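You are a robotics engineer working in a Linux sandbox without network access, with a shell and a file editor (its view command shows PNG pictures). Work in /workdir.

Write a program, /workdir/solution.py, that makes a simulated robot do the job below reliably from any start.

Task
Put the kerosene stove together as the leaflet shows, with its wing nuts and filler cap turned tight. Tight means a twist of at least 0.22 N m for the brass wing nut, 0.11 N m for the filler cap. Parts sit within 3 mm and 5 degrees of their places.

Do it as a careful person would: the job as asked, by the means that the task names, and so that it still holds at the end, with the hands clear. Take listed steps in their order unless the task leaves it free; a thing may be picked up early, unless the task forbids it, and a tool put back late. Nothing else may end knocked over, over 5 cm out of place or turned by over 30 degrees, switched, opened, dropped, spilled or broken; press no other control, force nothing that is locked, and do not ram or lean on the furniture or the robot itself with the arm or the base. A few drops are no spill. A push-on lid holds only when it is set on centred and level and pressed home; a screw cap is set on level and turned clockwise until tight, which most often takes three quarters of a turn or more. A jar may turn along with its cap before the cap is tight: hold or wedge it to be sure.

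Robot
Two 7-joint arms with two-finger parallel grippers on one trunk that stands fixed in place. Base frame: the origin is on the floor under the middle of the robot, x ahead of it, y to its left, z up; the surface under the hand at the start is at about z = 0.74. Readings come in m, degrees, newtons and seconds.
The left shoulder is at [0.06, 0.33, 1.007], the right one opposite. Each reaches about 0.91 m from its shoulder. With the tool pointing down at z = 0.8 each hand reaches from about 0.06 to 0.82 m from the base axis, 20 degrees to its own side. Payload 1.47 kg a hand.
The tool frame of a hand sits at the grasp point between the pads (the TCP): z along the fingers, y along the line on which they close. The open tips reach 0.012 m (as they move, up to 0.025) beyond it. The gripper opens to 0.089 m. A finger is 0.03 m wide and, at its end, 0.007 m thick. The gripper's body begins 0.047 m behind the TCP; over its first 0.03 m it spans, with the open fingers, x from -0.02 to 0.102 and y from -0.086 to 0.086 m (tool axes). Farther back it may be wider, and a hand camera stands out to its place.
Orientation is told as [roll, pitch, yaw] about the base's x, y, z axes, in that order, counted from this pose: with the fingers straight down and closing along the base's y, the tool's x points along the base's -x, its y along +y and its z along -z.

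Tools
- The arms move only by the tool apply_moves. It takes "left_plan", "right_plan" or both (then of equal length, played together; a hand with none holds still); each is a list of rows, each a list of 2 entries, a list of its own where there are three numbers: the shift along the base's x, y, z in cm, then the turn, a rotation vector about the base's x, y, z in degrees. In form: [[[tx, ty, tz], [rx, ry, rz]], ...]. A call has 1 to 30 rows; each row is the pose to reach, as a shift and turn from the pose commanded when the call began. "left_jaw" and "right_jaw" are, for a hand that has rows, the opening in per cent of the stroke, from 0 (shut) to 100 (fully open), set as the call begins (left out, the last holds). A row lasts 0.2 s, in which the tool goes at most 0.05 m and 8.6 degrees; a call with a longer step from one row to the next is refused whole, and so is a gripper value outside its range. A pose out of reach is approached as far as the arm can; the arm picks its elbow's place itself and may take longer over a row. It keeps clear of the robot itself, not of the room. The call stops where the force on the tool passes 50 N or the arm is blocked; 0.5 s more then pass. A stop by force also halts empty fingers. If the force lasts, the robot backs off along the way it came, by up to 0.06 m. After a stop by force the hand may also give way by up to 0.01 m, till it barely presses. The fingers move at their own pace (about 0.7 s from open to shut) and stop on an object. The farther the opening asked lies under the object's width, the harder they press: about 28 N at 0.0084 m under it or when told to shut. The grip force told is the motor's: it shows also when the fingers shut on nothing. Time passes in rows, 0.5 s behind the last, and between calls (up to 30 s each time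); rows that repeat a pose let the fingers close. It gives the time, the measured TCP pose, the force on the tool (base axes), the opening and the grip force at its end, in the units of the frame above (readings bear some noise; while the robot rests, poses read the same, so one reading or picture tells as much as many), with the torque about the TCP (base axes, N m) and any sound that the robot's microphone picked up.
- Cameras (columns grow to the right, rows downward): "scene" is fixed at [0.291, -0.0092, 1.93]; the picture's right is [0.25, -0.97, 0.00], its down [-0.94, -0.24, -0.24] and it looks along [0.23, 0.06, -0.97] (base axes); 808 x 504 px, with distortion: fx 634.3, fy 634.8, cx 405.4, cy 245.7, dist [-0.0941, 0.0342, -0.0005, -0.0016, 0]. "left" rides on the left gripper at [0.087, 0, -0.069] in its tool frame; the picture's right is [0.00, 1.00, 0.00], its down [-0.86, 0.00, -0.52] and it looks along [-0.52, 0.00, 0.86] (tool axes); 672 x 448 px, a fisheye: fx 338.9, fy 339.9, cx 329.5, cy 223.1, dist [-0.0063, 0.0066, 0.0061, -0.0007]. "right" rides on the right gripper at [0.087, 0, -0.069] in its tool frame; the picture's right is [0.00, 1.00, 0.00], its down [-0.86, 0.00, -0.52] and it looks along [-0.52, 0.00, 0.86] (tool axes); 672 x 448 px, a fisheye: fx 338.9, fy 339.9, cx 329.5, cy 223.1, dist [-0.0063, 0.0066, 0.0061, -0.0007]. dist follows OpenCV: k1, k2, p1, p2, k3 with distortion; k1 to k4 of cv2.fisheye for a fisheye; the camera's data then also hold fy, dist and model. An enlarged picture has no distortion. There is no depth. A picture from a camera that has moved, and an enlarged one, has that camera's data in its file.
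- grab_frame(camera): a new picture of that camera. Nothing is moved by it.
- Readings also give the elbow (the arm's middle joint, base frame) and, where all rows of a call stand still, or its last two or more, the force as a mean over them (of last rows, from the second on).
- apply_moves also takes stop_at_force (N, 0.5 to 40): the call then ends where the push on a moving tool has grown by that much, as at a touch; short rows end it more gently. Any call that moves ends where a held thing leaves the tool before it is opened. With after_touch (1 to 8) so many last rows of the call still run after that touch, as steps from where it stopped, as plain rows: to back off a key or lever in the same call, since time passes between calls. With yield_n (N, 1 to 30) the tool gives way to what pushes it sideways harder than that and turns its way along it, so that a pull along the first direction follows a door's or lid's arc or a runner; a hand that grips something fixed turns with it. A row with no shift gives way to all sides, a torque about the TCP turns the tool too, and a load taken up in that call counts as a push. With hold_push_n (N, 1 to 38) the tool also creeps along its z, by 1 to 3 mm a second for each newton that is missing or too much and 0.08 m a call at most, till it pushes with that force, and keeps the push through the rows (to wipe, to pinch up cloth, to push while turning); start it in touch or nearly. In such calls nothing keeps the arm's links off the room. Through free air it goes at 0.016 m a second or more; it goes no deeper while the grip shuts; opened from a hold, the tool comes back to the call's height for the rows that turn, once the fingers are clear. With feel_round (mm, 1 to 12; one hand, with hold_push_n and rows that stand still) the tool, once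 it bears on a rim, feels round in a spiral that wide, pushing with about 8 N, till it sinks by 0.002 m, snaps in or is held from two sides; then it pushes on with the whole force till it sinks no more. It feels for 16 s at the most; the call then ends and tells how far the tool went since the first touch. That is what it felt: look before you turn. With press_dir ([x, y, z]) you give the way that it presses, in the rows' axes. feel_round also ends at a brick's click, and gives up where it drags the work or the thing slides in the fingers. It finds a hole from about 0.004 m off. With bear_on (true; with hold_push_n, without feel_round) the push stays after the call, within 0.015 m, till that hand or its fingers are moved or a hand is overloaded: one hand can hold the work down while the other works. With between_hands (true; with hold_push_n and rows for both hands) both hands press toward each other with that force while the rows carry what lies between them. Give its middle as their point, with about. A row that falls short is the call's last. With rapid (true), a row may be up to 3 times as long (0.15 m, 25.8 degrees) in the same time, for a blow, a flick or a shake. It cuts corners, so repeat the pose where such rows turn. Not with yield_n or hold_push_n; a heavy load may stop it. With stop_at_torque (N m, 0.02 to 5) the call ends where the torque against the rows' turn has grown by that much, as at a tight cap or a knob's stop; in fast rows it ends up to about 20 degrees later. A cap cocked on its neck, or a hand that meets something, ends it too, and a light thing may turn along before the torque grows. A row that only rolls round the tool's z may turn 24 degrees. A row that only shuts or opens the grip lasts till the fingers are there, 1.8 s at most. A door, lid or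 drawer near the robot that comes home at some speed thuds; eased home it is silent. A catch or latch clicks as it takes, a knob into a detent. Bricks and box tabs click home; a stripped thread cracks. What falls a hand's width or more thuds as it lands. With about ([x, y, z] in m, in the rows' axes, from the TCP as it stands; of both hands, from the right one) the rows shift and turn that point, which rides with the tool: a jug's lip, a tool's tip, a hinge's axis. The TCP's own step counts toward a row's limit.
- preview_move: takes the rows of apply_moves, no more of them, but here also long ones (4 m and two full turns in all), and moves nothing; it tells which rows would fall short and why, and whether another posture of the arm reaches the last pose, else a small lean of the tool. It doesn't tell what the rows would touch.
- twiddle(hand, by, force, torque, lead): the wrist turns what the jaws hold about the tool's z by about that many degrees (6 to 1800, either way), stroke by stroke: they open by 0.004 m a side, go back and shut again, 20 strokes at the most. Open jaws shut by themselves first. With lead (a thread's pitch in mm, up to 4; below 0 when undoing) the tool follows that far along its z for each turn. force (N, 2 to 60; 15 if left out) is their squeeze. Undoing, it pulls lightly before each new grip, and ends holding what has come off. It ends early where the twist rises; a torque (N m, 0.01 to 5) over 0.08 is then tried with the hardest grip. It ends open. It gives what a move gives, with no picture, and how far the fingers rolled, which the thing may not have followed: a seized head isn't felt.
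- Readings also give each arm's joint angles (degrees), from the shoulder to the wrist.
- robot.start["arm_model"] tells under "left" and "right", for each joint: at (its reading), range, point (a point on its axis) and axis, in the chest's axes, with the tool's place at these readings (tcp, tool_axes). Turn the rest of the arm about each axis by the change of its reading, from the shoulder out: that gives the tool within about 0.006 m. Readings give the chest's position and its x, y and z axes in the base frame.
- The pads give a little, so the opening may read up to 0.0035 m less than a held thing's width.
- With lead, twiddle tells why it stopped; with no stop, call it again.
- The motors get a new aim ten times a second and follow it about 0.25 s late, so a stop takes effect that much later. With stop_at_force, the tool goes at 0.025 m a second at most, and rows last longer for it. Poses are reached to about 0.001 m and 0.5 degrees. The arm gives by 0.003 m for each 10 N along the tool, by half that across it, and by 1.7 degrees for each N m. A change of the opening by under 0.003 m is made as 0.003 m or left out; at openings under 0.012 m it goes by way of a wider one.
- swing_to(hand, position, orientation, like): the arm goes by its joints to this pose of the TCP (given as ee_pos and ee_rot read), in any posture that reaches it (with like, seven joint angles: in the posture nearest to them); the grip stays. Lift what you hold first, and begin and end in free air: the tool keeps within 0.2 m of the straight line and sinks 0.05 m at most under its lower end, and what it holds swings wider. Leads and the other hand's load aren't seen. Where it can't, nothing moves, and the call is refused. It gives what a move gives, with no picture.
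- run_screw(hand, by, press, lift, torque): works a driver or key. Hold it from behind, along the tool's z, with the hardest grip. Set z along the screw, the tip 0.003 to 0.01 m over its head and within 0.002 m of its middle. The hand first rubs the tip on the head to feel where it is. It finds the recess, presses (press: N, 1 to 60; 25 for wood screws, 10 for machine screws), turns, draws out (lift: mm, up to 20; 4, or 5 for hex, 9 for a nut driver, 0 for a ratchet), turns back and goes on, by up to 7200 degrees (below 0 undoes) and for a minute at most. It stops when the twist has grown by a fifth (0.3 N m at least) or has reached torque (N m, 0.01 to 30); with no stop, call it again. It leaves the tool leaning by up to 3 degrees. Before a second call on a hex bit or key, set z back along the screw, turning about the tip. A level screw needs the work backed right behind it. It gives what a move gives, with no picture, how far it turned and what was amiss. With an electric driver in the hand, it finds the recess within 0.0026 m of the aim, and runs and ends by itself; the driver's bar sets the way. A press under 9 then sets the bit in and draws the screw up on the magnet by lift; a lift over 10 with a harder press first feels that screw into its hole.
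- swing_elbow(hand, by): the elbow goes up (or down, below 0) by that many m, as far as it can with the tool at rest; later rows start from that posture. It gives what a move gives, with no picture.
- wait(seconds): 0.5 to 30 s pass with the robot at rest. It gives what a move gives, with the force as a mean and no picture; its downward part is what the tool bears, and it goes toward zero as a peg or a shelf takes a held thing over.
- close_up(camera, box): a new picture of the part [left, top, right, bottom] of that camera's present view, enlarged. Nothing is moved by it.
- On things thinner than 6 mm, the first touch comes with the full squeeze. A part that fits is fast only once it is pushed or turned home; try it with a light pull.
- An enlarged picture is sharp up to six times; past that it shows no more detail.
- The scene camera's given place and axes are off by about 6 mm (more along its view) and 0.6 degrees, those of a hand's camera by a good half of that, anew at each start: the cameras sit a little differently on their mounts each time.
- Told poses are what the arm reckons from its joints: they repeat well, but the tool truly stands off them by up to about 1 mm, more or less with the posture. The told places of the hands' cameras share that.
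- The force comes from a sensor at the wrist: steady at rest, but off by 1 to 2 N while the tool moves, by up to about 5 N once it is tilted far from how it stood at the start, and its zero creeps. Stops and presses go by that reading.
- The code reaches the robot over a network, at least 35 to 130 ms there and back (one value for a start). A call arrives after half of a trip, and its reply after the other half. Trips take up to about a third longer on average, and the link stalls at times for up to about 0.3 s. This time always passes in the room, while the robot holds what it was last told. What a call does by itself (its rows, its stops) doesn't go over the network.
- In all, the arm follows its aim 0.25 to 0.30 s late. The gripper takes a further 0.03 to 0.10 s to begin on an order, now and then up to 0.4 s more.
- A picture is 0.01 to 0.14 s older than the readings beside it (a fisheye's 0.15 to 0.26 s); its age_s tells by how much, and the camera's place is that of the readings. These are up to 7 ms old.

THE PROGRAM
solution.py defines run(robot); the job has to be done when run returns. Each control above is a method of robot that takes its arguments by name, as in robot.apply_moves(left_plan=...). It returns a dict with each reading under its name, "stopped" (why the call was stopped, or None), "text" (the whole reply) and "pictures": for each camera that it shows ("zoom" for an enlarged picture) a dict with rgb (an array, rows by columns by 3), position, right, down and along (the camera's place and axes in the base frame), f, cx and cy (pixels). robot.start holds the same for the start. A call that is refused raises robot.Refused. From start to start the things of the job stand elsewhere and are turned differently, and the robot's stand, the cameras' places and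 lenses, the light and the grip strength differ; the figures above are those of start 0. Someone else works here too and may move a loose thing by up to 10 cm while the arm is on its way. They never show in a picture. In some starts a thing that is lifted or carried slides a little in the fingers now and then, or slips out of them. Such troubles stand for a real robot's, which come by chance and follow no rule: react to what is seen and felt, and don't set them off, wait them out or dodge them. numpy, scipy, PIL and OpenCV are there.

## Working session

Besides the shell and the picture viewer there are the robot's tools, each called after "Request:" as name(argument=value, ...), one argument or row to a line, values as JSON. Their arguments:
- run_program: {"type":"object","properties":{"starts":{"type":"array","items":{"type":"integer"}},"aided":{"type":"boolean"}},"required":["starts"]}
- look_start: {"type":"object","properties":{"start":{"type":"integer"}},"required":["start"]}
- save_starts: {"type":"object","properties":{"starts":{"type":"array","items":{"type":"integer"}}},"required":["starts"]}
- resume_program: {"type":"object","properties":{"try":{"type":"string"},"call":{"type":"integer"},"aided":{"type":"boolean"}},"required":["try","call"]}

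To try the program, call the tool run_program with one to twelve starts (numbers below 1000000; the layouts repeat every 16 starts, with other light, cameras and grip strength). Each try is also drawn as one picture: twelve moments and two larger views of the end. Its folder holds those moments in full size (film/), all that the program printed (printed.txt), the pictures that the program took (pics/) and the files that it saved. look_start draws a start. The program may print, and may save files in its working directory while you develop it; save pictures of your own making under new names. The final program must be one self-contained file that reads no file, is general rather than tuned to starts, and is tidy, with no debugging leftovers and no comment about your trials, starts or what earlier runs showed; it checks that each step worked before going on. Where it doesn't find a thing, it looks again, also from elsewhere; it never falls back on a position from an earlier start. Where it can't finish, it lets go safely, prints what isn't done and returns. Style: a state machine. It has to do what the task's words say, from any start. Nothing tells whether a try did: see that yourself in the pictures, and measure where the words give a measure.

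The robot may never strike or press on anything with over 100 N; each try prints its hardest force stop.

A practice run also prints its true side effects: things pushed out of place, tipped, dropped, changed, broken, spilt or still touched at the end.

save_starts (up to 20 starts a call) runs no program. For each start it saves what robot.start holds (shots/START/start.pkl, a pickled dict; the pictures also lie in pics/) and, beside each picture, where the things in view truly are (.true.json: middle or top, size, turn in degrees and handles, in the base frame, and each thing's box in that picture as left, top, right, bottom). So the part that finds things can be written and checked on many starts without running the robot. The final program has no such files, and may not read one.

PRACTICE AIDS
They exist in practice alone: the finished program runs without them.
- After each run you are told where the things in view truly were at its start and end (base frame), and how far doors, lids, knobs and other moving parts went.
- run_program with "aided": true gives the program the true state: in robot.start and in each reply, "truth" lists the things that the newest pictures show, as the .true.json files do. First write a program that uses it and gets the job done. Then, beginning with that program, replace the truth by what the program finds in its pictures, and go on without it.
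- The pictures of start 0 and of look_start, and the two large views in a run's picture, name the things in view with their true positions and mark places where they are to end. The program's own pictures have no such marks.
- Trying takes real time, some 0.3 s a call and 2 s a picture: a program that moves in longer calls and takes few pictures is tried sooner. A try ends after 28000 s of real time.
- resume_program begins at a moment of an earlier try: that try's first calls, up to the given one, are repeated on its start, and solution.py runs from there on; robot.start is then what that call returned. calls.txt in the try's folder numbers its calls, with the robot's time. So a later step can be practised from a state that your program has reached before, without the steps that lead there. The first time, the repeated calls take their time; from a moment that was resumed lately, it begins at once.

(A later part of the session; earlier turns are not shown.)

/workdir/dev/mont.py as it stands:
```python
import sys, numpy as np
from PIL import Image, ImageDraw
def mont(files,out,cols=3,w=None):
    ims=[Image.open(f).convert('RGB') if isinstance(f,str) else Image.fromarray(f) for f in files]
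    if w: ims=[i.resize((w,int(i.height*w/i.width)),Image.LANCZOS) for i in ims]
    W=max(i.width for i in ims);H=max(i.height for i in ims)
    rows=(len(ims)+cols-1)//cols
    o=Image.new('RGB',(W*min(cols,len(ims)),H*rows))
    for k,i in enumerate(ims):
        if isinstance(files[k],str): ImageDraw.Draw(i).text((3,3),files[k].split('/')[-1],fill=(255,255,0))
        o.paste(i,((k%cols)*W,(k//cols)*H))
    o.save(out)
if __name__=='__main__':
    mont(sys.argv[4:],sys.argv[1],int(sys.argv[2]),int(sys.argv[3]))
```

```bash
cd /workdir && cat src/c_vision.py
```

```text
# ------------------------------------------------------------------------------------------------ vision

class View:
    """A picture, with the pose of its camera and of the hand that carries it."""

    def __init__(self, picture, hand, mount, white):
        axes = np.array([picture["right"], picture["down"], picture["along"]]).T
        self.told = frame(picture["position"])
        self.told[:3, :3] = Rotation.from_matrix(axes).as_matrix()
        self.pose = self.told @ mount
        self.hand, self.white = hand, white
        self.focal = np.array([picture["f"], picture.get("fy", picture["f"])])
        self.centre = np.array([picture["cx"], picture["cy"]])
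        self.fisheye = np.array(picture["dist"]) if picture.get("model") == "fisheye" else None
        self.rgb = picture["rgb"]
        self.size = np.array(self.rgb.shape[1::-1])
        self.tones = cv2.GaussianBlur(np.sqrt(self.rgb.astype(np.float32) / 255), (0, 0), 0.8)

    @property
    def eye(self):
        return self.pose[:3, 3]

    def open_field(self):
        """1 where the picture shows the room, 0 where the hand or the lens's rim is in the way."""
        field = (cv2.blur(self.rgb.max(2), (5, 5)) > 3) * self.beside([self.hand])
        return cv2.erode(field, np.ones((9, 9), np.uint8), borderValue=0)

    def beside(self, things):
        """0 where the picture shows one of the things, 1 elsewhere."""
        field = np.ones(self.rgb.shape[:2], np.float32)
        for thing in things:
            for solid in thing.shape.solids:
                pixels = self.project(carry(thing.pose, solid.skin(0.02)))
                cv2.fillConvexPoly(field, cv2.convexHull(np.clip(pixels, -3000, 3000).astype(np.int32)), 0)
        return field

    def pixels(self, seen):
        """Where points given in the camera's frame lie in the picture."""
        if self.fisheye is None:
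            return seen[..., :2] / np.maximum(seen[..., 2:], 1e-6) * self.focal + self.centre
        aside = np.maximum(length(seen[..., :2]), 1e-12)
        angle = np.arctan2(aside, seen[..., 2])
        angle = angle * np.polyval([*self.fisheye[::-1], 1], np.minimum(angle, 1.3) ** 2)
        return seen[..., :2] * (angle / aside)[..., None] * self.focal + self.centre

    def project(self, points):
        return self.pixels((points - self.eye) @ self.pose[:3, :3])

    def apart(self, one, other):
        """How far a thing in one pose lies from itself in another, across the line of sight."""
        return length(np.cross(unit(one.skin - self.eye), other.skin - one.skin)).max()

    def inside(self, pixels, border=2):
        return ((pixels > border) & (pixels < self.size - 1 - border)).all(-1)

    @staticmethod
    def sample(image, pixels):
        return cv2.remap(image, pixels.astype(np.float32), None, cv2.INTER_LINEAR)

    def visible_edges(self, thing, others):
        """The thing's edge points and tangents, in its own frame, that nothing hides from this camera."""
        eye = carry(inverse(thing.pose), self.eye[None])[0]
        edges = np.vstack([thing.shape.edges] + [flank.outline(eye) for flank in thing.shape.flanks])
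        points = carry(thing.pose, edges[:, :3])
        return edges[self.inside(self.project(points)) & ~hidden(points, self.eye, (thing, self.hand, *others))]

    def contrast(self, poses, edges, grain):
        """For each of the poses, how much more the picture changes across the edges than along them."""
        pixels = self.project(carry(poses, edges[:, :3]))
        along = unit(self.project(carry(poses, edges[:, :3] + 0.1 * MM * edges[:, 3:])) - pixels)
        reach = max(1.2, 0.6 * grain * self.focal[0] / length(poses[0, :3, 3] - self.eye))
        across, lengthwise = (length(self.sample(self.tones, pixels + way) - self.sample(self.tones, pixels - way))
                              for way in (reach * along[..., ::-1] * (1, -1), reach * along))
        excess = np.minimum(across, 0.25) - np.minimum(lengthwise, 0.25)
        return (self.sample(self.open_field, pixels) * excess).mean(1)

    def trace(self, placed, edges, reach):
        """Looks across each edge point, up to reach to either side, for the picture's own edge."""
        seen = carry(placed, edges[:, :3])
        pixels = self.pixels(seen)
        along = unit(self.pixels(carry(placed, edges[:, :3] + 0.1 * MM * edges[:, 3:])) - pixels)
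        normals = along[:, ::-1] * (1, -1)
        scale = self.focal[0] / np.median(length(seen))
        wide = max(2.0, reach * scale)
        steps = np.arange(-math.ceil(wide) - 1.5, math.ceil(wide) + 1.6, 0.5)
        lines = pixels[:, None] + steps[:, None] * normals[:, None]
        profile = sum(self.sample(self.tones, lines + aside * along[:, None]) for aside in (-1.5, 0, 1.5)) / 3
        contrast, steps = length(profile[:, 4:] - profile[:, :-4]), steps[2:-2]
        before, here, after = contrast[:, :-2], contrast[:, 1:-1], contrast[:, 2:]
        peaks = np.where((here > before) & (here >= after), np.sqrt(here), 0)
        best = np.arange(len(edges)), np.argmax(peaks * np.exp(-(steps[1:-1] / wide) ** 2), 1)
        bend = np.minimum(before[best] - 2 * here[best] + after[best], -1e-6)
        offsets = steps[1:-1][best[1]] + 0.25 * (before[best] - after[best]) / bend
        found = (peaks[best] ** 2 > 0.025) & self.inside(pixels, wide + 3)
        return pixels + offsets[:, None] * normals, normals, found, scale


@dataclass
class Match:
    """How well a fitted model lies on the picture: the share and number of its edge points that do, of those shown."""
    share: float
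    count: int
    shown: int


def solve(thing, views, others, place, spread, reaches, guides=None):
    """Fits parameters so that the thing's edges fall on those of the views.

    place(x) gives the thing's pose in each camera's frame, spread how far each parameter may be from zero,
    reaches how far from the model an edge is looked for in each round. The first round looks at the guides, if given.
    """
    spread = np.array(spread, float)
    x = np.zeros(len(spread))
    match = Match(0.0, 0, 0)
    for reach in reaches:
        traced, total = [], 0
        for index, (view, placed) in enumerate(zip(views, guides or place(x * spread))):
            edges = view.visible_edges(thing.at(view.pose @ placed), others)
            if len(edges):
                pixels, normals, found, scale = view.trace(placed, edges, reach)
                noise = max(0.5, 0.15 * MM * scale)
                traced.append((index, edges[found, :3], pixels[found], normals[found] / noise))
                total += len(edges)

        def misfit(trial):
            poses = place(trial * spread)
            return np.concatenate([[]] + [dot(views[index].pixels(carry(poses[index], points)) - pixels, normals)
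                                          for index, points, pixels, normals in traced])

        errors, guides = misfit(x), None
        slopes = np.stack([(misfit(x + 0.01 * axis) - errors) / 0.01 for axis in np.eye(len(x))], 1)
        change = np.zeros(len(x))
        for tolerance in np.geomspace(np.percentile(np.r_[np.abs(errors), 0], 75) + 4 * reach / MM, 1.0, 7):
            weights = 0.25 / (1 + ((errors + slopes @ change) / tolerance) ** 2) ** 1.5
            change = -np.linalg.solve(slopes.T * weights @ slopes + np.eye(len(x)), slopes.T * weights @ errors + x)
        x += change
        count = int((np.abs(misfit(x)) < 2).sum())
        match = Match(count / max(total, 1), count, total)
    return x * spread, match


SEEN, PLAIN, CLEAR = 0.4, 0.55, 0.7
ON_TABLE = (10 * MM, 10 * MM, 0.1 * MM, 0.05, 0.05, 10)
FINE = np.array([2, 1.2, 0.7, 0.5]) * MM
COARSE = np.r_[4 * MM, 3 * MM, FINE]


def fit(thing, views, others=(), spread=ON_TABLE, about=None, reaches=FINE):
    """The thing's pose as the views show it, free by spread along and about the axes of the frame about.

    The model's size is a little free too, so that a small error in it isn't taken for a change of distance.
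    """
    about = frame(thing.position) if about is None else about
    rest = inverse(about) @ thing.pose
    cameras = [inverse(view.pose) @ about for view in views]
    middle = frame(thing.shape.middle)

    def place(x):
        pose = twist(x[:6]) @ rest @ middle @ np.diag([1 + x[6]] * 3 + [1]) @ inverse(middle)
        return [camera @ pose for camera in cameras]

    x, match = solve(thing, views, others, place, [*spread, 0.3 * MM / thing.shape.reach], reaches)
    pose = about @ twist(x[:6]) @ rest
    if not thing.shape.period and abs(pose[2, 2]) > 0.9:
        pose = pose @ frame(yaw=-bearing((inverse(thing.pose) @ pose)[:3, 0]))
    return pose, match


def best_fit(thing, poses, *arguments):
    """The best of the fits that begin at each of the poses."""
    fits = [fit(thing.at(pose), *arguments) for pose in poses]
    return max(fits, key=lambda fitted: fitted[1].share * fitted[1].count)


def best_place(thing, views, others, yaws=(0,), steps=0, grain=1.3 * MM, about=None):
    """The thing, turned about its spot and shifted by up to steps grains, where its edges lie on the most contrast."""
    about = thing.spot if about is None else about
    shifts = frame(grain * np.array(list(itertools.product(*[range(-steps, steps + 1)] * 2, [0]))))
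    best = -np.inf, thing
    for pose in about @ frame(yaw=np.array(yaws)) @ inverse(about) @ thing.pose:
        poses, scores = shifts @ pose, np.zeros(len(shifts))
        for view in views:
            edges = view.visible_edges(thing.at(pose), others)
            if len(edges):
                scores += view.contrast(poses, edges[::1 + len(edges) * len(poses) * len(yaws) // 500000], grain)
        if scores.max() > max(best[0], 0):
            best = scores.max(), thing.at(poses[np.argmax(scores)])
    return best[1]


def fit_mount(thing, views, others, mount):
    """The way a hand's camera sits on its mount, from views of one thing from several sides."""
    about = frame(thing.position)
    rest = inverse(about) @ thing.pose

    def place(x):
        pose, seat = about @ twist(x[:6]) @ rest, mount @ twist(x[6:12])
        return [inverse(view.told @ seat @ twist(play)) @ pose for view, play in zip(views, x[12:].reshape(-1, 6))]

    spread = [10 * MM, 10 * MM, 0.3 * MM, 0.03, 0.03, 5] + [3 * MM, 3 * MM, 6 * MM] + [0.5] * 3
    spread += ([0.2 * MM] * 3 + [0.03] * 3) * len(views)
    guides = [inverse(view.pose) @ fit(best_place(thing, [view], others, steps=15), [view], others,
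                                       (5 * MM, 5 * MM, 8 * MM, 1, 1, 1.5), reaches=COARSE)[0] for view in views]
    x, match = solve(thing, views, others, place, spread, np.r_[MM, FINE], guides)
    return about @ twist(x[:6]) @ rest, mount @ twist(x[6:12]), match


def ramp(values, low, high):
    return np.clip((values - low) / (high - low), 0, 1)


def dark_specks(light):
    return cv2.blur(cv2.morphologyEx(light, cv2.MORPH_BLACKHAT, np.ones((3, 3), np.uint8)), (5, 5))


COLOURS = {
    "green": lambda red, blue, light: ramp(-red, 0.1, 0.3),
    "red": lambda red, blue, light: ramp(red, 0.4, 0.65),
    "brass": lambda red, blue, light: ramp(-blue, 0.12, 0.45) * ramp(-red, -0.5, -0.35),
    "wood": lambda red, blue, light: ramp(red, 0.04, 0.11) * ramp(-blue, 0.0, 0.08) * ramp(-red, -0.45, -0.35),
    "black": lambda red, blue, light: ramp(-light, 0.4, 0.9) * ramp(-np.abs(red), -0.3, -0.15),
    "pierced": lambda red, blue, light: ramp(dark_specks(light), 0.02, 0.08) * ramp(-np.abs(red), -0.15, -0.08),
}


@dataclass
class Looks:
    """How a part shows from above at a slant: edges and a coloured band round its heart, at one level (all in mm).

    They are round, or oblong if longer tells by how much each end lies farther out than the sides. The same colour
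    just beyond the band counts against the part, by the factor apart.
    """
    level: float
    edges: tuple = ()
    colour: str = None
    band: tuple = (0, 0)
    longer: float = 0
    apart: float = 1
    slant: float = 0


LOOKS = {
    "tank": [Looks(98, (27, 41, 64))],
    "plate": [Looks(7, (62, 120), "green", (66, 116))],
    "pan ring": [Looks(10, (54, 72), "black", (56, 70))],
    "chimney": [Looks(84, (57, 60)), Looks(75, (60,), "black", (0, 54), longer=-18, slant=90)],
    "wide sleeve": [Looks(78, (43, 46)), Looks(60, (46,), "pierced", (0, 38), longer=-7, slant=90)],
    "narrow sleeve": [Looks(68, (23, 26)), Looks(33, (26,), "pierced", (0, 20), longer=8, slant=90)],
    "spreader": [Looks(9, (28,), "brass", (0, 26)), Looks(18, (), "brass", (0, 22), slant=137)],
    "rack": [Looks(28, (), "wood", (0, 23), longer=95)],
    "cap": [Looks(17, (15,), "red", (0, 14)), Looks(20, (), "red", (0, 11), slant=90)],
    "dipstick": [Looks(8, (), "red", (0, 7), apart=2.5, slant=83.5)],
    "nut": [Looks(9, (), "brass", (0, 8))],
    "wick": [Looks(26, (), "brass", (0, 4)), Looks(4, (4,), "brass", (0, 3), longer=23, slant=90)],
}
LEDGES = {"tank": 60, "rack": 32, "plate": 2.5, "pan ring": 0, "chimney": 0, "wide sleeve": 0}
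CELL = 2 * MM
FAINT, SURE = 0.1, 0.28


def table_colour(views):
    """The colour that one camera gives to the bare table."""
    points = np.array(list(itertools.product(span(0.3, 0.8, 0.01), span(-0.45, 0.45, 0.01), [TABLE])))
    colours = np.vstack([view.sample(view.rgb, pixels[view.inside(pixels)][None])[0]
                         for view in views for pixels in [view.project(points)]]) + 4.0
    ratio = colours[:, 1] / colours[:, 0]
    plain = colours[(ratio > 0.72) & (ratio < 1.15)]
    return np.median(plain[plain[:, 1] > np.percentile(plain[:, 1], 35)], 0)


def coloured(rgb, white, colour):
    """How much each pixel has the colour, from 0 to 1, judged against the table's."""
    red, green, blue = np.moveaxis(np.log((rgb + np.float32(4)) / white.astype(np.float32)), -1, 0)
    return COLOURS[colour](red - green, blue - green, green)


def from_above(views, others, window, level):
    """For each view, the window of a level plane as it shows from straight above, and the weight of each cell."""
    cells = np.stack(np.meshgrid(*(np.arange(low, high, CELL) for low, high in zip(*window)), [TABLE + level],
                                 indexing="ij"), -1)[:, :, 0].astype(np.float32)
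    for view in views:
        pixels = view.project(cells)
        sharpness = view.focal[0] / length(cells - view.eye) ** 2
        weight = view.sample(view.open_field * view.beside(others), pixels) * sharpness ** 2
        if weight.any():
            shrink = max(0.3, 0.4 * CELL * view.focal[0] / (view.eye[2] - TABLE - level))
            yield view, view.sample(cv2.GaussianBlur(view.rgb, (0, 0), shrink), pixels), weight.astype(np.float32)


def votes(looks, views, others, window):
    """How much each cell of the window looks like the part's middle, and the best turn of a long part there."""
    sums, total = 0, 1e-3
    for view, rgb, weight in from_above(views, others, window, looks.level * MM):
        tones = np.sqrt(rgb / np.float32(255))
        down, right = (cv2.Sobel(tones, -1, dx, 1 - dx) / 8 for dx in (0, 1))
        strength = dot(down, down) + dot(right, right) + 0.02 ** 2
        layers = [(dot(down, down) - dot(right, right)) / strength, 2 * dot(down, right) / strength,
                  coloured(rgb, view.white, looks.colour) if looks.colour else 0 * weight]
        sums, total = sums + np.array(layers) * weight, total + weight
    if np.isscalar(sums):
        return np.zeros((1, 1)), np.zeros((1, 1))
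    layers = (sums / total).astype(np.float32)
    widest = max([*looks.edges, looks.band[1]]) * (1.3 if looks.longer else 1) + max(0, looks.longer)
    extent = int((widest + 16) * MM / CELL)
    x, y = np.mgrid[-extent:extent + 1, -extent:extent + 1] * CELL / MM

    def spread(layer, kernel):
        return cv2.filter2D(layer, -1, kernel.astype(np.float32), borderType=cv2.BORDER_CONSTANT)

    def score(yaw):
        (cos, sin), parts = polar(1, yaw), []
        radius = (np.maximum(np.abs(x * cos + y * sin) - looks.longer, np.abs(y * cos - x * sin)) if looks.longer
                  else np.hypot(x, y))
        if looks.edges:
            rings = sum(np.exp(-((radius - edge) / 1.5) ** 2) for edge in looks.edges)
            angle = 2 * np.arctan2(*np.gradient(radius)[::-1])
            aligned = spread(layers[0], rings * np.cos(angle)) + spread(layers[1], rings * np.sin(angle))
            parts.append(aligned / rings.sum())
        if looks.colour:
            band = (radius >= looks.band[0]) & (radius <= looks.band[1])
            rim = (radius > looks.band[1] + 5) & (radius < looks.band[1] + 14)
            parts.append(spread(layers[2], band / band.sum() - looks.apart * rim / rim.sum()))
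        return np.prod(np.maximum(parts, 0), 0) ** (1 / len(parts))

    yaws = np.arange(0, 180 if looks.longer else 1, 4)
    scores = np.array([score(yaw) for yaw in yaws], np.float32)
    return scores.max(0), yaws[scores.argmax(0)]


def clearest(views, point, others):
    """The three views that show the point best."""
    def sharpness(view):
        pixel = view.project(point[None])
        shown = (view.inside(pixel, 15)[0] and view.sample(view.open_field, pixel[None])[0, 0] > 0.5
                 and not hidden(point[None], view.eye, others)[0])
        return shown * view.focal[0] * (view.eye[2] - point[2]) / length(view.eye - point) ** 2
    return sorted((view for view in views if sharpness(view) > 0), key=sharpness, reverse=True)[:3]


def search(kind, looks, views, others, window, count=1, ledge=None):
    """The things of a kind and with these looks that seem to rest within the window, best first, each with its score.

    They rest in the open on the table, or at the height of a ledge. The search ends once it is sure of count things.
    """
    shape, floor = SHAPES[kind], ledge or TABLE
    looks = replace(looks, level=looks.level + (floor - TABLE) / MM)
    border = int((shape.reach + 0.015) / CELL)
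    window = np.array(window) + np.array([[-1], [1]]) * border * CELL
    higher = [other for other in others if other.top[2] > TABLE + looks.level * MM and not ledge]
    scores, turns = votes(looks, views, higher, window)
    scores[:border] = scores[-border:] = scores[:, :border] = scores[:, -border:] = 0
    found = []
    for _ in range(count + (3 if ledge else 6)):
        cell = np.unravel_index(np.argmax(scores), scores.shape)
        vote, place = float(scores[cell]), window[0] + CELL * np.array(cell)
        if vote < FAINT or sum(score >= max(vote, SURE) for score, _ in found) >= count:
            break
        cv2.circle(scores, (int(cell[1]), int(cell[0])), int(max(0.022, 0.6 * shape.radius) / CELL), 0, -1)
        outward = bearing(place - window.mean(0)) * bool(looks.slant)
        spot = frame((*place, floor), yaw=outward + wrap(turns[cell] - outward, 180))
        near = [other for other in others if length(other.position - spot[:3, 3]) < 0.45]
        chosen = clearest(views, np.r_[place, TABLE + looks.level * MM], near)
        if chosen and all(other.distance(spot[None, :3, 3] + (0, 0, 3 * MM))[0] > 2 * MM for other in near):
            pose, match = settle(Thing(kind, shape, spot @ resting(kind, looks.slant)), chosen, near)
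            if not overlaps(Thing(kind, shape, pose), near):
                found.append((vote * math.sqrt(match.share), Thing(kind, shape, pose)))
    return sorted((entry for entry in found if entry[0] >= FAINT), key=lambda entry: -entry[0])


def settle(thing, views, others):
    """The pose of a thing at rest whose place is roughly known, and whose turn is not unless it is the rack."""
    shape = thing.shape
    if thing.standing:
        half = 5 if thing.kind == "rack" else (shape.period or 0) / 2
    else:
        half = 90 if shape.reach > 0.04 else 180
    if thing.standing and LOOKS[thing.kind][0].edges:
        thing = best_place(thing, views, others, steps=4)
        thing = best_place(thing, views, others, span(-half, half, 1.5), about=thing.pose)
    else:
        grain = np.clip(shape.reach / 15, 1.3 * MM, 3.5 * MM)
        thing = best_place(thing, views, others, span(-half, half, math.degrees(grain / shape.reach)), 4, grain)
    return fit_at_rest(thing, views, others)


def fit_at_rest(thing, views, others):
    """The pose of a thing at rest, whose height is known; how a lying one is rolled about its axis isn't kept."""
    if thing.standing or perched(thing):
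        return fit(thing, views, others, reaches=COARSE)
    spread = (5 * MM, 5 * MM, 0.2 * MM, 8 if thing.shape.period else 0.01, 1.5, 10)
    pose, match = fit(thing, views, others, spread, thing.spot, COARSE)
    return thing.at(pose).spot @ resting(thing.kind, lie_of(thing).slant), match


def find_near(thing, views, others):
    """The pose of a thing that rests within some millimetres of where it is thought to be."""
    pose, match = fit_at_rest(thing, views, others)
    settled, better = settle(thing.at(pose), views, others)
    spun = thing.kind == "tank" and length(step_between(pose, settled)[1]) > 45
    return (settled, better) if better.share > match.share + 0.03 and not spun else (pose, match)


def find_exactly(thing, view, others):
    """The pose of an upright thing whose place is known within a few millimetres, and whose turn is known well."""
    spread = (2 * MM, 2 * MM, 0.1 * MM, 0.03, 0.03, 0.1)
    pose, match = fit(thing, [view], others, spread)
    if match.share < CLEAR + 0.1:
        starts = [shifted(thing.pose, *polar(2.2 * MM, heading)) for heading in range(0, 360, 60)]
        other, better = best_fit(thing, starts, [view], others, spread)
        if better.share > match.share + 0.1:
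            return other, better
    return pose, match


def find_lie(thing, views, others):
    """The pose of a thing that rests about where it is thought to be, on whichever of its sides, or askew."""
    spot = shifted(thing.spot, z=thing.skin[:, 2].min() - TABLE)
    poses = [thing.pose] + [spot @ resting(thing.kind, lie.slant)
                            for lie in LIES[thing.kind] if lie.on_table and lie is not lie_of(thing)]
    pose, match = max((find_near(thing.at(pose), views, others) for pose in poses),
                      key=lambda fitted: fitted[1].share ** 2 * fitted[1].count)
    if match.share < CLEAR and any(other.distance(thing.skin).min() < 0.01 for other in others):
        askew, better = find_askew(thing.at(pose), views, others)
        if better.share > match.share + 0.15:
            return askew, better
    return pose, match


def likeliest(thing, poses, views, others, grain):
    """Those ten of the poses in which the thing's edges lie on the most contrast."""
    scores = np.zeros(len(poses))
    for view in views:
        edges = view.visible_edges(thing, others)
        if len(edges):
            scores += view.contrast(poses, edges[::1 + len(edges) // 200], grain)
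    return poses[np.argsort(-scores)[:10]]


def find_askew(thing, views, others):
    """The pose of a thing that leans on another or is caught on it, a little over where it is thought to be."""
    most, aside = math.degrees(min(0.5, 0.016 / thing.shape.reach)), span(-9, 9, 3)
    x, y, z, roll, pitch = np.array(list(itertools.product(aside, aside, span(0, 21, 3), *[span(-1, 1, 0.34)] * 2))).T
    middle = frame(thing.middle)
    poses = middle @ frame(np.c_[x, y, z] * MM, most * roll, most * pitch) @ inverse(middle) @ thing.pose
    spread = (4 * MM, 4 * MM, 4 * MM, most / 2, most / 2, 5)
    return best_fit(thing, likeliest(thing, poses, views, others, 3 * MM), views, others, spread, middle, COARSE)


def find_held(thing, view, others, pads):
    """The pose of a thing between the pads: as it was taken, unless the view shows that it has slid or drooped."""
    def slid(xs, zs, rolls, pitches):
        x, z, roll, pitch = np.array(list(itertools.product(xs, zs, rolls, pitches))).T
        return pads @ frame(np.c_[x, 0 * x, z] * MM, roll, pitch) @ inverse(pads) @ thing.pose

    def best_of(starts):
        other, better = best_fit(thing, starts, [view], others, (2 * MM, 0.5 * MM, 3 * MM, 2, 8, 2), pads, COARSE)
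        differs = better.share > match.share + 0.15 and view.apart(thing, thing.at(other)) > MM
        return (other, better) if differs else (pose, match)

    pose, match = fit(thing, [view], others, (0.7 * MM, 0.5 * MM, 0.5 * MM, 1.5, 1.5, 1), pads)
    shift, turn = step_between(thing.pose, pose)
    if match.share < CLEAR + 0.1 or length(shift) > 1.5 * MM:
        sunk, better = best_fit(thing, slid([0], (2, 5, 8), [0], [0]), [view], others,
                                (0.3 * MM, 0.5 * MM, 3 * MM, 1.5, 1.5, 1), pads)
        margin = -0.03 if length(shift) > 1.5 * MM else 0.1
        if better.share > match.share + margin and dot(sunk[:3, 3] - thing.position, pads[:3, 2]) > 1.5 * MM:
            pose, match = sunk, better
    if match.share < CLEAR + 0.1 or length(shift) > 2.5 * MM or length(turn) > 3:
        pitches = span(-16, 16, 8)
        pose, match = best_of([*slid((0, -4, 4), [0], [0], pitches), *slid([0], [5], [0], pitches)])
    if match.share < PLAIN + 0.05 and match.shown:
        poses = slid(span(-14, 14, 2), span(-2, 10, 2), span(-12, 12, 2), span(-27, 27, 2.5))
        pose, match = best_of(likeliest(thing, poses, [view], others, 2 * MM))
    return pose, match


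def search_stove(stove, parts, view, others):
    """The pose of a stove that was moved, found by the highest of its parts that are round about its middle."""
    landmark = max((part for part in parts if part.shape.radius > 0.04), key=lambda part: part.top[2])
    looks = LOOKS[landmark.kind][0]
    looks = replace(looks, level=looks.level + (landmark.position[2] - TABLE) / MM)
    window = np.array(around(stove.position, 0.27))
    scores = votes(looks, [view], [], window)[0]
    spot = window[0] + CELL * np.array(np.unravel_index(np.argmax(scores), scores.shape))
    poses = frame((*spot, TABLE), yaw=bearing(stove.pose[:3, 0]) + np.arange(-30, 31, 5))
    return best_fit(stove, poses, [view], others, ON_TABLE, frame((*spot, TABLE)), COARSE)


def wicks_in(rack, views, others):
    """The wicks that stand in the rack, whose holes lie toward one of its ends."""
    def stocked(yaw):
        wicks = [Thing("wick", SHAPES["wick"], rack.pose @ frame(yaw=yaw) @ frame(np.array(hole) * MM))
                 for hole in RACK_HOLES]
        spread = (MM, MM, 0.1 * MM, 0.1, 0.1, 0.1)
        fits = [fit(wick, clearest(views, wick.middle + (0, 0, 0.02), others), others, spread) for wick in wicks]
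        return [(wick, match.share) for wick, (_, match) in zip(wicks, fits) if match.share >= SEEN]
    return [wick for wick, _ in max(stocked(0), stocked(180), key=lambda stock: sum(share for _, share in stock))]
```

```bash
cd /workdir/runs/052_start126/kept && python /workdir/dev/mont.py /tmp/m.png 4 400 069_left.png 079_left.png 082_left.png 091_left.png 095_left.png 103_left.png 106_left.png 118_left.png 126_left.png 129_left.png 148_left.png 177_left.png
```

```text
(no output)
```

View /tmp/m.png

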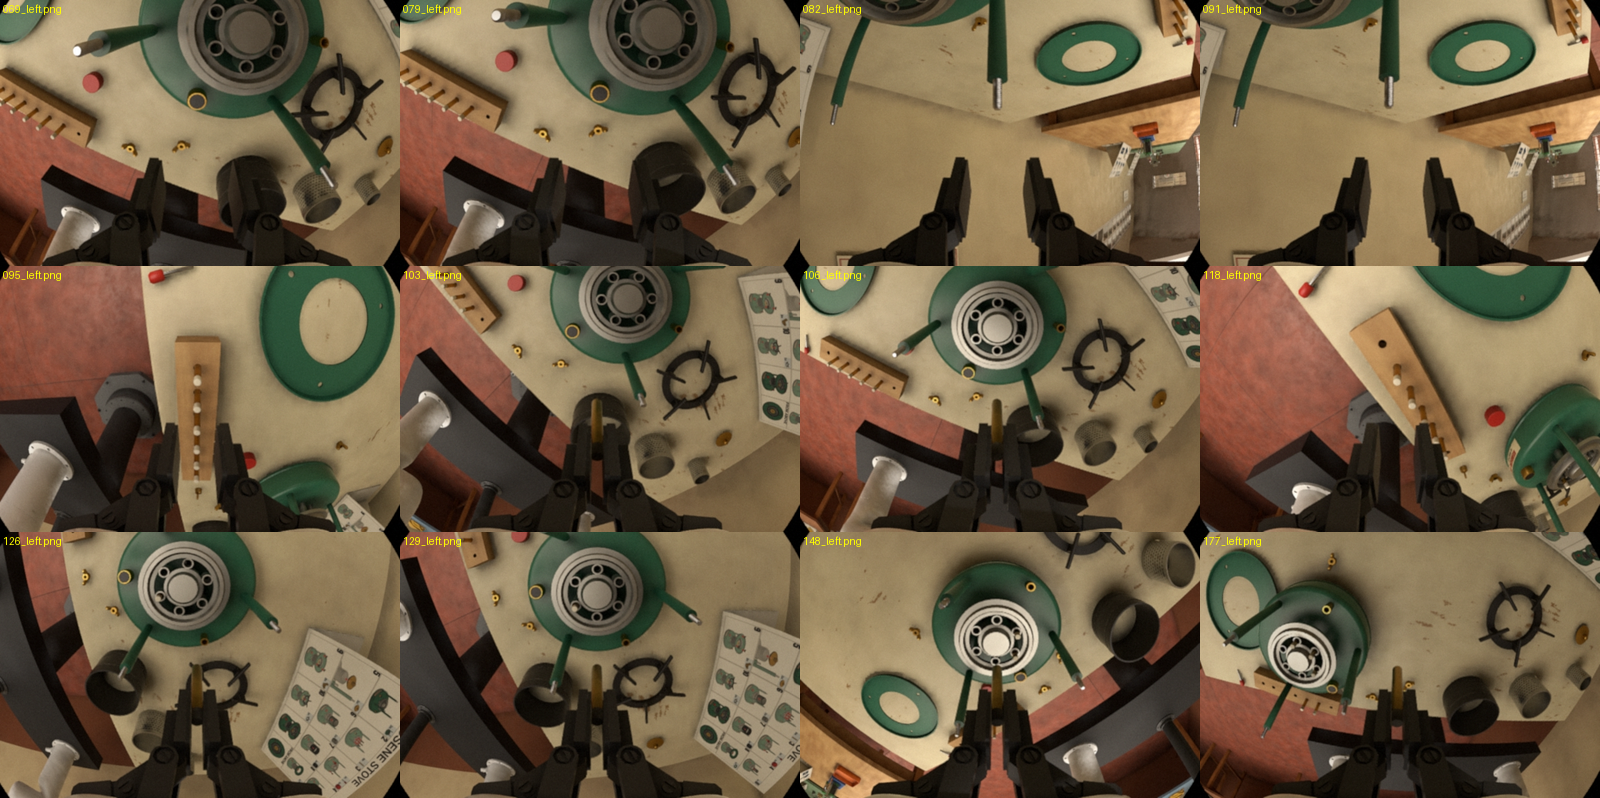

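```bash
cd /workdir && cat src/f_planner.py; cat src/a_geometry.py | sed -n 1,400p | grep -n "def \|^class " 
```

```text
# ---------------------------------------------------------------------------------------------- planning

POST_REACH = 0.66
LONGEST_DRAW = 0.06
STEEPEST = 62


def drawn(start, goal):
    """The poses of a thing that is drawn along the table.

    A plate that is to be propped goes with its edge raised, and ends just over its prop.
    """
    knots = [goal] if lean(goal) < 4 else [propped(pose, bearing(goal[2]), slant - lean(pose))
                                           for pose, slant in ((start, 11), (goal, 11), (goal, lean(goal) + 0.6))]
    return np.vstack([straight(*leg, 5 * MM, 1.5) for leg in itertools.pairwise([start, *knots])])


def movable(things):
    return all(lie_of(thing).grips for thing in things)


@dataclass
class Errand:
    """A part's way to its seat or to another place on the table."""
    thing: Thing
    arm: Arm
    grip: Grip
    goal: np.ndarray
    seat: Seat
    effort: float


class Planner:
    """Chooses what to move next, with which hand and by which grip."""

    def __init__(self, bench):
        self.bench, self.arms = bench, bench.arms
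        self.failures = []
        self.rack_home = None

    def effort(self, arm, poses, opening, lift, obstacles, steepest=STEEPEST):
        """What speaks against each pose of the hand and the way straight up from it: infinite where it can't be."""
        leans = tilt(poses)
        room = np.minimum(arm.room(poses), arm.room(shifted(poses, z=lift))) * (leans < steepest)
        efforts = np.where(room > 0, np.maximum(0, 25 - room) / 10 + np.maximum(0, leans - 35) / 4, np.inf)
        gaps = np.where(room > 0, ROOMY, 0)
        for height in (0, 0.025, 0.05, 0.08, 0.11, 0.14, 0.17, 0.2):
            free = gaps > MM
            if free.any():
                raised = shifted(poses[free], z=height)
                gaps[free] = np.minimum(gaps[free], self.bench.clearance(raised, opening, obstacles))
        return efforts + np.where(gaps > MM, np.maximum(0, 8 * MM - gaps) / (4 * MM), np.inf)

    def effort_in_sight(self, arm, poses, opening, lift, obstacles):
        """The effort, and more where the camera of the lifted hand can't see its fingertips or their place below."""
        lifted = shifted(poses, z=lift)
        tips = carry(np.array([poses, lifted]), np.array([(0, -6, 15), (0, 6, 15)]) * MM)
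        eyes = np.broadcast_to((lifted @ CAMERA)[:, None, :3, 3], tips.shape)
        blind = hidden(tips.reshape(-1, 3), eyes.reshape(-1, 3), obstacles).reshape(tips.shape[:3]).mean((0, 2))
        return self.effort(arm, poses, opening, lift, obstacles) + 2.5 * blind

    def doubt(self, thing, arm, holds):
        """What speaks against each hold because the hand has failed on the thing, the more so with a like hold."""
        return sum(0.3 + 1.5 * (length(step_between(failed.grip.pose, holds)[1]) < 25)
                   for failed in self.failures if failed.thing is thing and failed.arm is arm)

    def errand(self, thing, goals=(), seat=ON_THE_TABLE, obstacles=None, grips=None):
        """The easiest way to pick a thing up and to put it at one of the goals, if there are any; or None."""
        grips, turns = (grips, [0]) if grips else (lie_of(thing).grips, lie_of(thing).turns)
        if obstacles is None:
            obstacles = self.bench.others(thing, *self.bench.contents(thing))
        best = Errand(thing, None, None, None, seat, np.inf)
        for grip, arm in itertools.product(grips, self.arms):
            holds = frame(yaw=np.array(turns)) @ grip.pose
            if best.effort <= grip.cost or (len(goals) and tilt(goals[0] @ holds).min() > STEEPEST):
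                continue
            efforts = (grip.cost + self.doubt(thing, arm, holds)
                       + self.effort_in_sight(arm, thing.pose @ holds, grip.opening, grip.lift, obstacles))
            known, options = {}, []
            for index in np.argsort(efforts):
                if efforts[index] >= min([best.effort] + [option.effort + 0.5 for option in options]):
                    break
                there = [0.0]
                if len(goals):
                    poses = shifted(goals @ holds[index], z=seat.rest)
                    keys = [tuple(np.round(pose, 4).flat) for pose in poses]
                    if any(key not in known for key in keys):
                        lift = seat.hover * MM - seat.rest
                        known.update(zip(keys, self.effort_in_sight(arm, poses, grip.release, lift, obstacles)))
                    there = [known[key] for key in keys]
                goal = goals[np.argmin(there)] if len(goals) else None
                options.append(Errand(thing, arm, grip.turned(turns[index]), goal, seat, efforts[index] + min(there)))
            options.sort(key=lambda option: option.effort)
            better = [option for option in options[:2] if option.effort < best.effort]
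            best = next((option for option in better if not len(goals) or self.has_paths(option, obstacles)), best)
        return best if best.arm else None

    def has_paths(self, errand, obstacles):
        arm, grip = errand.arm, errand.grip
        load = Load(errand.thing, inverse(grip.pose), grip)
        obstacles = obstacles + [other.hand(other.rest_pose, STROKE) for other in self.arms if other is not arm]
        above = shifted(errand.thing.pose @ grip.pose, z=grip.lift)
        there = shifted(errand.goal @ grip.pose, z=errand.seat.hover * MM)
        legs = [(arm.rest_pose, above, grip.opening, None)]
        if not grip.draws:
            legs.append((above, there, grip.width, load))
        return all(self.bench.route(arm, np.array(ends), opening, obstacles, held) is not None
                   for *ends, opening, held in legs)

    def onward(self, thing, seat, obstacles=None):
        """The errand that takes a thing to the seat or, if it has fallen over, sets it on its foot; or None."""
        lie = lie_of(thing)
        obstacles = self.bench.others(thing) if obstacles is None else obstacles
        if lie.righted:
            goals = thing.spot @ frame((0, 0, 2 * MM), yaw=np.arange(0, 360, 30)) @ resting(thing.kind, lie.righted)
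            roomy = all(other.distance(carry(goals[::3], thing.shape.skin)).min() > 4 * MM for other in obstacles)
            return self.errand(thing, goals, obstacles=obstacles) if roomy else None
        if lie.drop:
            seat = replace(seat, drop=lie.drop, inside=lie.drop + 3.5)
        return self.errand(thing, self.bench.tank.pose @ seat.pose(np.array(seat.yaws)), seat, obstacles)

    def next_errand(self, seat):
        """The errand that fills the seat, or one that has to come before it."""
        parts = sorted(self.bench.loose(seat.kind), key=lambda part: part.standing)
        first = seat.kind == "plate" and (self.clear_under_plate(seat) or self.prop(parts[0], seat))
        if first:
            return first
        errands = filter(None, (self.onward(part, seat) for part in parts))
        errand = next(errands, None) if seat.kind == "wick" else min(errands, key=lambda e: e.effort, default=None)
        for part in parts:
            errand = errand or (self.errand(part) and self.relay(part, seat)) or self.uncover(part)
        if not errand:
            raise Trouble(f"no hand can bring the {seat.kind} to its place")
        return errand

    def spots(self, thing, kept_free=()):
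        """Free places for the thing on the table, the best first: with room round them, and off the tank."""
        outlines = [footprint(other) for other in self.bench.others(thing, *self.bench.holders)]
        radius, here, rated = length(thing.at(laid_down(thing)).skin[:, :2]).max(), thing.spot[:3, 3], []
        for spot in itertools.product(span(0.2, 0.8, 0.0125), span(-0.55, 0.65, 0.0125), [TABLE]):
            overhang = radius + outside(self.bench.outline, spot)
            if overhang < 0.4 * radius and length(spot - here) > 0.015:
                room = min([outside(outline, spot) for outline in outlines]
                           + [outside(outline, spot) - 0.025 for outline in kept_free]) - radius
                farthest = max(length(arm.shoulder[:2] - spot[:2]) for arm in self.arms)
                if room > 8 * MM:
                    room = min(room, length(spot - self.bench.tank.position) - 0.17 - radius, 0.06)
                    rated.append((0.15 * farthest + 2 * max(0, overhang) - room, spot))
        chosen = []
        for _, spot in sorted(rated):
            if all(length(other - spot) > 0.045 for other in chosen):
                chosen.append(np.array(spot))
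        return chosen[:24]

    def relay(self, thing, seat=None, kept_free=(), helps=bool):
        """An errand that puts the thing where it helps, and is easy to pick up and to take to the seat; or None."""
        obstacles = self.bench.others(thing)
        for spot in self.spots(thing, kept_free):
            goals = frame(spot, yaw=np.arange(0, 360, 30)) @ laid_down(thing)
            if not helps(thing.at(goals[0])) or not self.errand(thing, goals):
                continue
            moved = [thing.at(goal) for goal in (goals[:1] if thing.standing and not thing.shape.period else goals)]
            later = [self.onward(there, seat, obstacles) if seat else self.errand(there, obstacles=obstacles)
                     for there in moved]
            efforts = np.resize([errand.effort if errand else np.inf for errand in later], len(goals))
            for tolerance in (0.5, 2, 5):
                usable = goals[efforts < efforts.min() + tolerance]
                errand = len(usable) and self.errand(thing, usable)
                if errand:
                    return errand
        return None

    def clear_away(self, blockers, outline):
        """An errand toward having the blockers out of the outline, or None."""
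        if not movable(blockers):
            return None
        first = next(filter(self.errand, blockers), None)
        return self.relay(first, kept_free=[outline]) if first else self.uncover(blockers[0])

    def fetch_tank_near(self):
        """An errand toward having all three posts within reach of an upright hand, or None.

        The tank is drawn by its foremost stub, and may swing round behind it.
        """
        tank = self.bench.tank
        middle = tank.position[:2]
        posts, stubs = (np.array(list(spots)) @ tank.pose[:2, :2].T * MM for spots in (POSTS, HANDLES))

        def farthest(shift):
            return np.min([length(middle + posts + shift - arm.shoulder[:2]) for arm in self.arms], 0).max()

        if farthest(0) < POST_REACH + (12 if self.bench.contents(tank) else 4) * MM:
            return None
        outlines = {thing: footprint(thing) for thing in self.bench.others(tank, *self.bench.holders)}
        base, options = footprint(tank), []
        for shift in np.array(list(itertools.product(span(-0.2, 0.04, 0.01), span(-0.16, 0.16, 0.01)))):
            if 0 < POST_REACH - farthest(shift) < 0.03 and outside(self.bench.outline, middle + shift) < -0.035:
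                lead = int(np.argmax(stubs @ shift))
                swing = (unit(stubs[lead]) - unit(shift)) * min(0.4 * length(shift), 0.06)
                end = hull(np.vstack([base + shift, base + shift + swing]))
                swept = hull(np.vstack([base, end]))
                blockers = [thing for thing, outline in outlines.items()
                            if gap(swept, outline) < 6 * MM or gap(end, outline) < min(0.03, gap(base, outline))]
                cost = length(shift) + length(swing) + sum(0.02 + 3 * thing.shape.reach for thing in blockers)
                options.append((cost, shift, lead, swept, blockers))
        for _, shift, lead, swept, blockers in sorted(options, key=lambda option: option[0])[:12]:
            if not blockers:
                goal = shifted(tank.pose, *shift / math.ceil(length(shift) / LONGEST_DRAW))
                grips = [replace(grip, cost=grip.cost + 3 - 3 * abs(dot((tank.pose @ grip.pose)[:2, 1], unit(shift))))
                         for grip in handle_grips(list(HANDLES)[lead])]
                errand = self.errand(tank, goal[None], obstacles=self.bench.others(tank), grips=grips)
            else:
                errand = self.clear_away(blockers, swept)
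            if errand:
                return errand
        return None

    def clear_under_plate(self, seat):
        """An errand that moves a nut or the pan ring from where the seated plate would bar the way to it, or None."""
        plate = Thing("plate", SHAPES["plate"], self.bench.tank.pose @ seat.pose())
        for part in self.bench.loose("nut") + self.bench.loose("pan ring"):
            now = self.errand(part)
            then = self.errand(part, obstacles=[plate, *self.bench.others(part, *self.bench.all("plate"))])
            if now and (not then or then.effort > now.effort + 1):
                errand = self.relay(part)
                if errand:
                    return errand
        return None

    def in_the_way(self, thing, goal):
        """What the thing would meet when drawn to the goal; it may come to lie on the rack."""
        skins = carry(drawn(thing.pose, goal)[::-3], thing.shape.skin)
        margins = {other: -4 * MM if other.kind == "rack" else other.distance(thing.skin, 7 * MM).min() - MM
                   for other in self.bench.others(thing, *self.bench.holders)}
        return [other for other, margin in margins.items() if other.distance(skins, 0.01).min() < margin]

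    def prop(self, plate, seat):
        """An errand toward having the plate's edge up on the rack, so that a finger gets under it; or None.

        Lying flat, the plate is held by the very fingertips alone, which is only tried once this way has failed.
        """
        if not lie_of(plate).on_table or sum(errand.thing is plate for errand in self.failures) % 5 >= 3:
            return None
        options = []
        for rack, heading in itertools.product(self.bench.all("rack"), range(0, 360, 6)):
            beyond = np.r_[polar(0.22, heading), 0] * (1, 0.6, 0)
            rest = np.clip(beyond, *rack.shape.bounds)
            spot, far = carry(rack.pose, rest + np.outer((0.099, 0.19), unit(beyond - rest)))
            edge = bearing(spot - far) - bearing(plate.pose[:3, 0])
            goal = propped(shifted(plate.pose, *(spot - plate.position)[:2]), edge, 7.7)
            if outside(self.bench.outline, far) < 0:
                options.append((self.in_the_way(plate, goal), length(spot - plate.position), edge, goal))
        for blockers, _, edge, goal in sorted(options, key=lambda option: (len(option[0]), option[1])):
            if movable(blockers) and self.onward(plate.at(goal), seat, self.bench.others(plate, *blockers)):
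                errand = (self.clear_away(blockers, footprint(plate, plate.at(goal))) if blockers
                          else self.errand(plate, goal[None], grips=[grip.turned(edge) for grip in RIM_GRIPS]))
                if errand:
                    return errand
        return None

    def uncover(self, part):
        """An errand that moves one of the neighbours away which keep the hands from a part, or None."""
        outline, now = footprint(part), self.errand(part)
        neighbours = sorted(self.bench.others(part, self.bench.tank, *self.bench.holders),
                            key=lambda thing: gap(footprint(thing), outline))[:3]

        def easier(*obstacles):
            then = self.errand(part, obstacles=list(obstacles))
            return then and (not now or then.effort < now.effort - 1)

        for blockers in (*itertools.permutations(neighbours, 1), *itertools.permutations(neighbours, 2)):
            rest = self.bench.others(part, *blockers, *sum(map(self.bench.contents, blockers), []))
            first, helps = blockers[0], functools.partial(easier, *rest)
            if helps() and not helps(first):
                errand = self.nudge(first, part, helps) if first.kind == "rack" else self.relay(first, helps=helps)
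                if errand:
                    return errand
        return None

    def nudge(self, rack, part, helps):
        """An errand that slides the rack a little from its own place, so that the part beside it can be picked up."""
        if self.rack_home is None:
            self.rack_home = rack.pose
        options = []
        for x, y, yaw in itertools.product((0, -20, 20, -35, 35), (0, -12, 12, -24, 24, -36, 36), (0, -10, 10)):
            moved = rack.at(self.rack_home @ frame((x * MM, y * MM, 0), yaw=yaw))
            on_table = outside(self.bench.outline, moved.position) < -8 * MM
            room = min(gap(footprint(moved), footprint(part)), 0.04)
            if math.hypot(x, y) < 41 and on_table and room > gap(footprint(rack), footprint(part)) + 5 * MM:
                options.append((0.3 * MM * (math.hypot(x, y) + abs(yaw)) - room, moved))
        for _, moved in sorted(options, key=lambda option: option[0]):
            if not self.in_the_way(rack, moved.pose) and helps(moved):
                errand = self.errand(rack, moved.pose[None], grips=RACK_GRIPS)
                if errand:
                    return errand
        return None

    def set_down(self, arm):
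        """An errand that puts what the hand holds on a free place of the table, or None."""
        thing, grip, obstacles = arm.load.thing, arm.load.grip, self.bench.others(arm.load.thing)
        for spot in self.spots(thing):
            goals = frame(spot, yaw=np.array(ANY_TURN)) @ laid_down(thing)
            efforts = self.effort(arm, goals @ inverse(arm.load.pose), grip.release, grip.lift, obstacles)
            if efforts.min() < np.inf:
                return Errand(thing, arm, grip, goals[np.argmin(efforts)], ON_THE_TABLE, efforts.min())
        return None

    def turning_room(self, thing, point, thread):
        """The hand that can turn farthest with its TCP at the point, with the highest and the lowest free yaw."""
        arcs = []
        for arm in self.arms:
            yaws = bearing(point - arm.shoulder) + 180 + np.arange(-145, 146, 5)
            efforts = self.effort(arm, tool_pose(point, yaw=yaws), thread.wide * MM, 0.02, self.bench.others(thing))
            for free, run in itertools.groupby(zip(yaws, efforts), lambda entry: entry[1] < 4):
                run = np.array(list(run))
                if free:
                    arcs.append((min(np.ptp(run[:, 0]), 250) - 10 * run[:, 1].mean(), arm, run[-1, 0], run[0, 0]))
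        _, arm, high, low = max(arcs, key=lambda arc: arc[0], default=(0, None, 0, 0))
        if high - low < (195 if thread.winged else 30):
            raise Trouble(f"no hand has room to turn the {thing.kind}")
        excess = max(0, high - low - 220) / 2
        return arm, high - excess, low + excess
22:class Trouble(Exception):
26:class NoWay(Trouble):
32:def frame(position=(0, 0, 0), roll=0.0, pitch=0.0, yaw=0.0):
44:def twist(vector):
52:def shifted(pose, x=0.0, y=0.0, z=0.0):
57:def carry(pose, points):
61:def step_between(start, end):
67:def length(vectors):
71:def unit(vectors):
75:def dot(a, b):
79:def wrap(angle, period=360.0):
83:def bearing(vector):
87:def polar(radius, angle):
91:def around(point, half):
96:def lean(pose):
101:def tilt(pose):
110:def tool_pose(position, roll=0.0, pitch=0.0, yaw=0.0):
114:def tool_angles(pose):
118:def span(low, high, step):
122:class Tube:
125:    def __init__(self, outer, inner, low, high, at=(0, 0)):
129:    def distance(self, points):
135:    def hides(self, points, rays, reach):
149:    def skin(self, step):
156:class Box:
159:    def __init__(self, xs, ys, zs, yaw=0):
164:    def local(self, points):
167:    def distance(self, points):
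171:    def hides(self, points, rays, reach):
177:    def skin(self, step):
182:def circle(radius, z, at=(0, 0)):
190:def polyline(*corners, yaw=0, step=3.0):
197:class Flank:
200:    def __init__(self, radii, heights, at=(0, 0)):
207:    def outline(self, eye):
220:class Shoulder:
223:    def __init__(self, *profile):
227:    def outline(self, eye):
234:def lathe(*profile):
240:class Shape:
246:    def __init__(self, solids, edges=(), flanks=(), period=None, step=7 * MM, heart=None):
258:class Thing:
264:    def position(self):
268:    def middle(self):
272:    def standing(self):
276:    def spot(self):
282:    def top(self):
286:    def skin(self):
290:    def edges(self):
293:    def at(self, pose):
296:    def extent(self, margin):
301:    def distance(self, points, within=0.05):
311:    def hides(self, points, rays, reach):
316:    def joined(self, parts):
326:def overlaps(thing, others):
332:def hidden(points, eyes, blockers):
```

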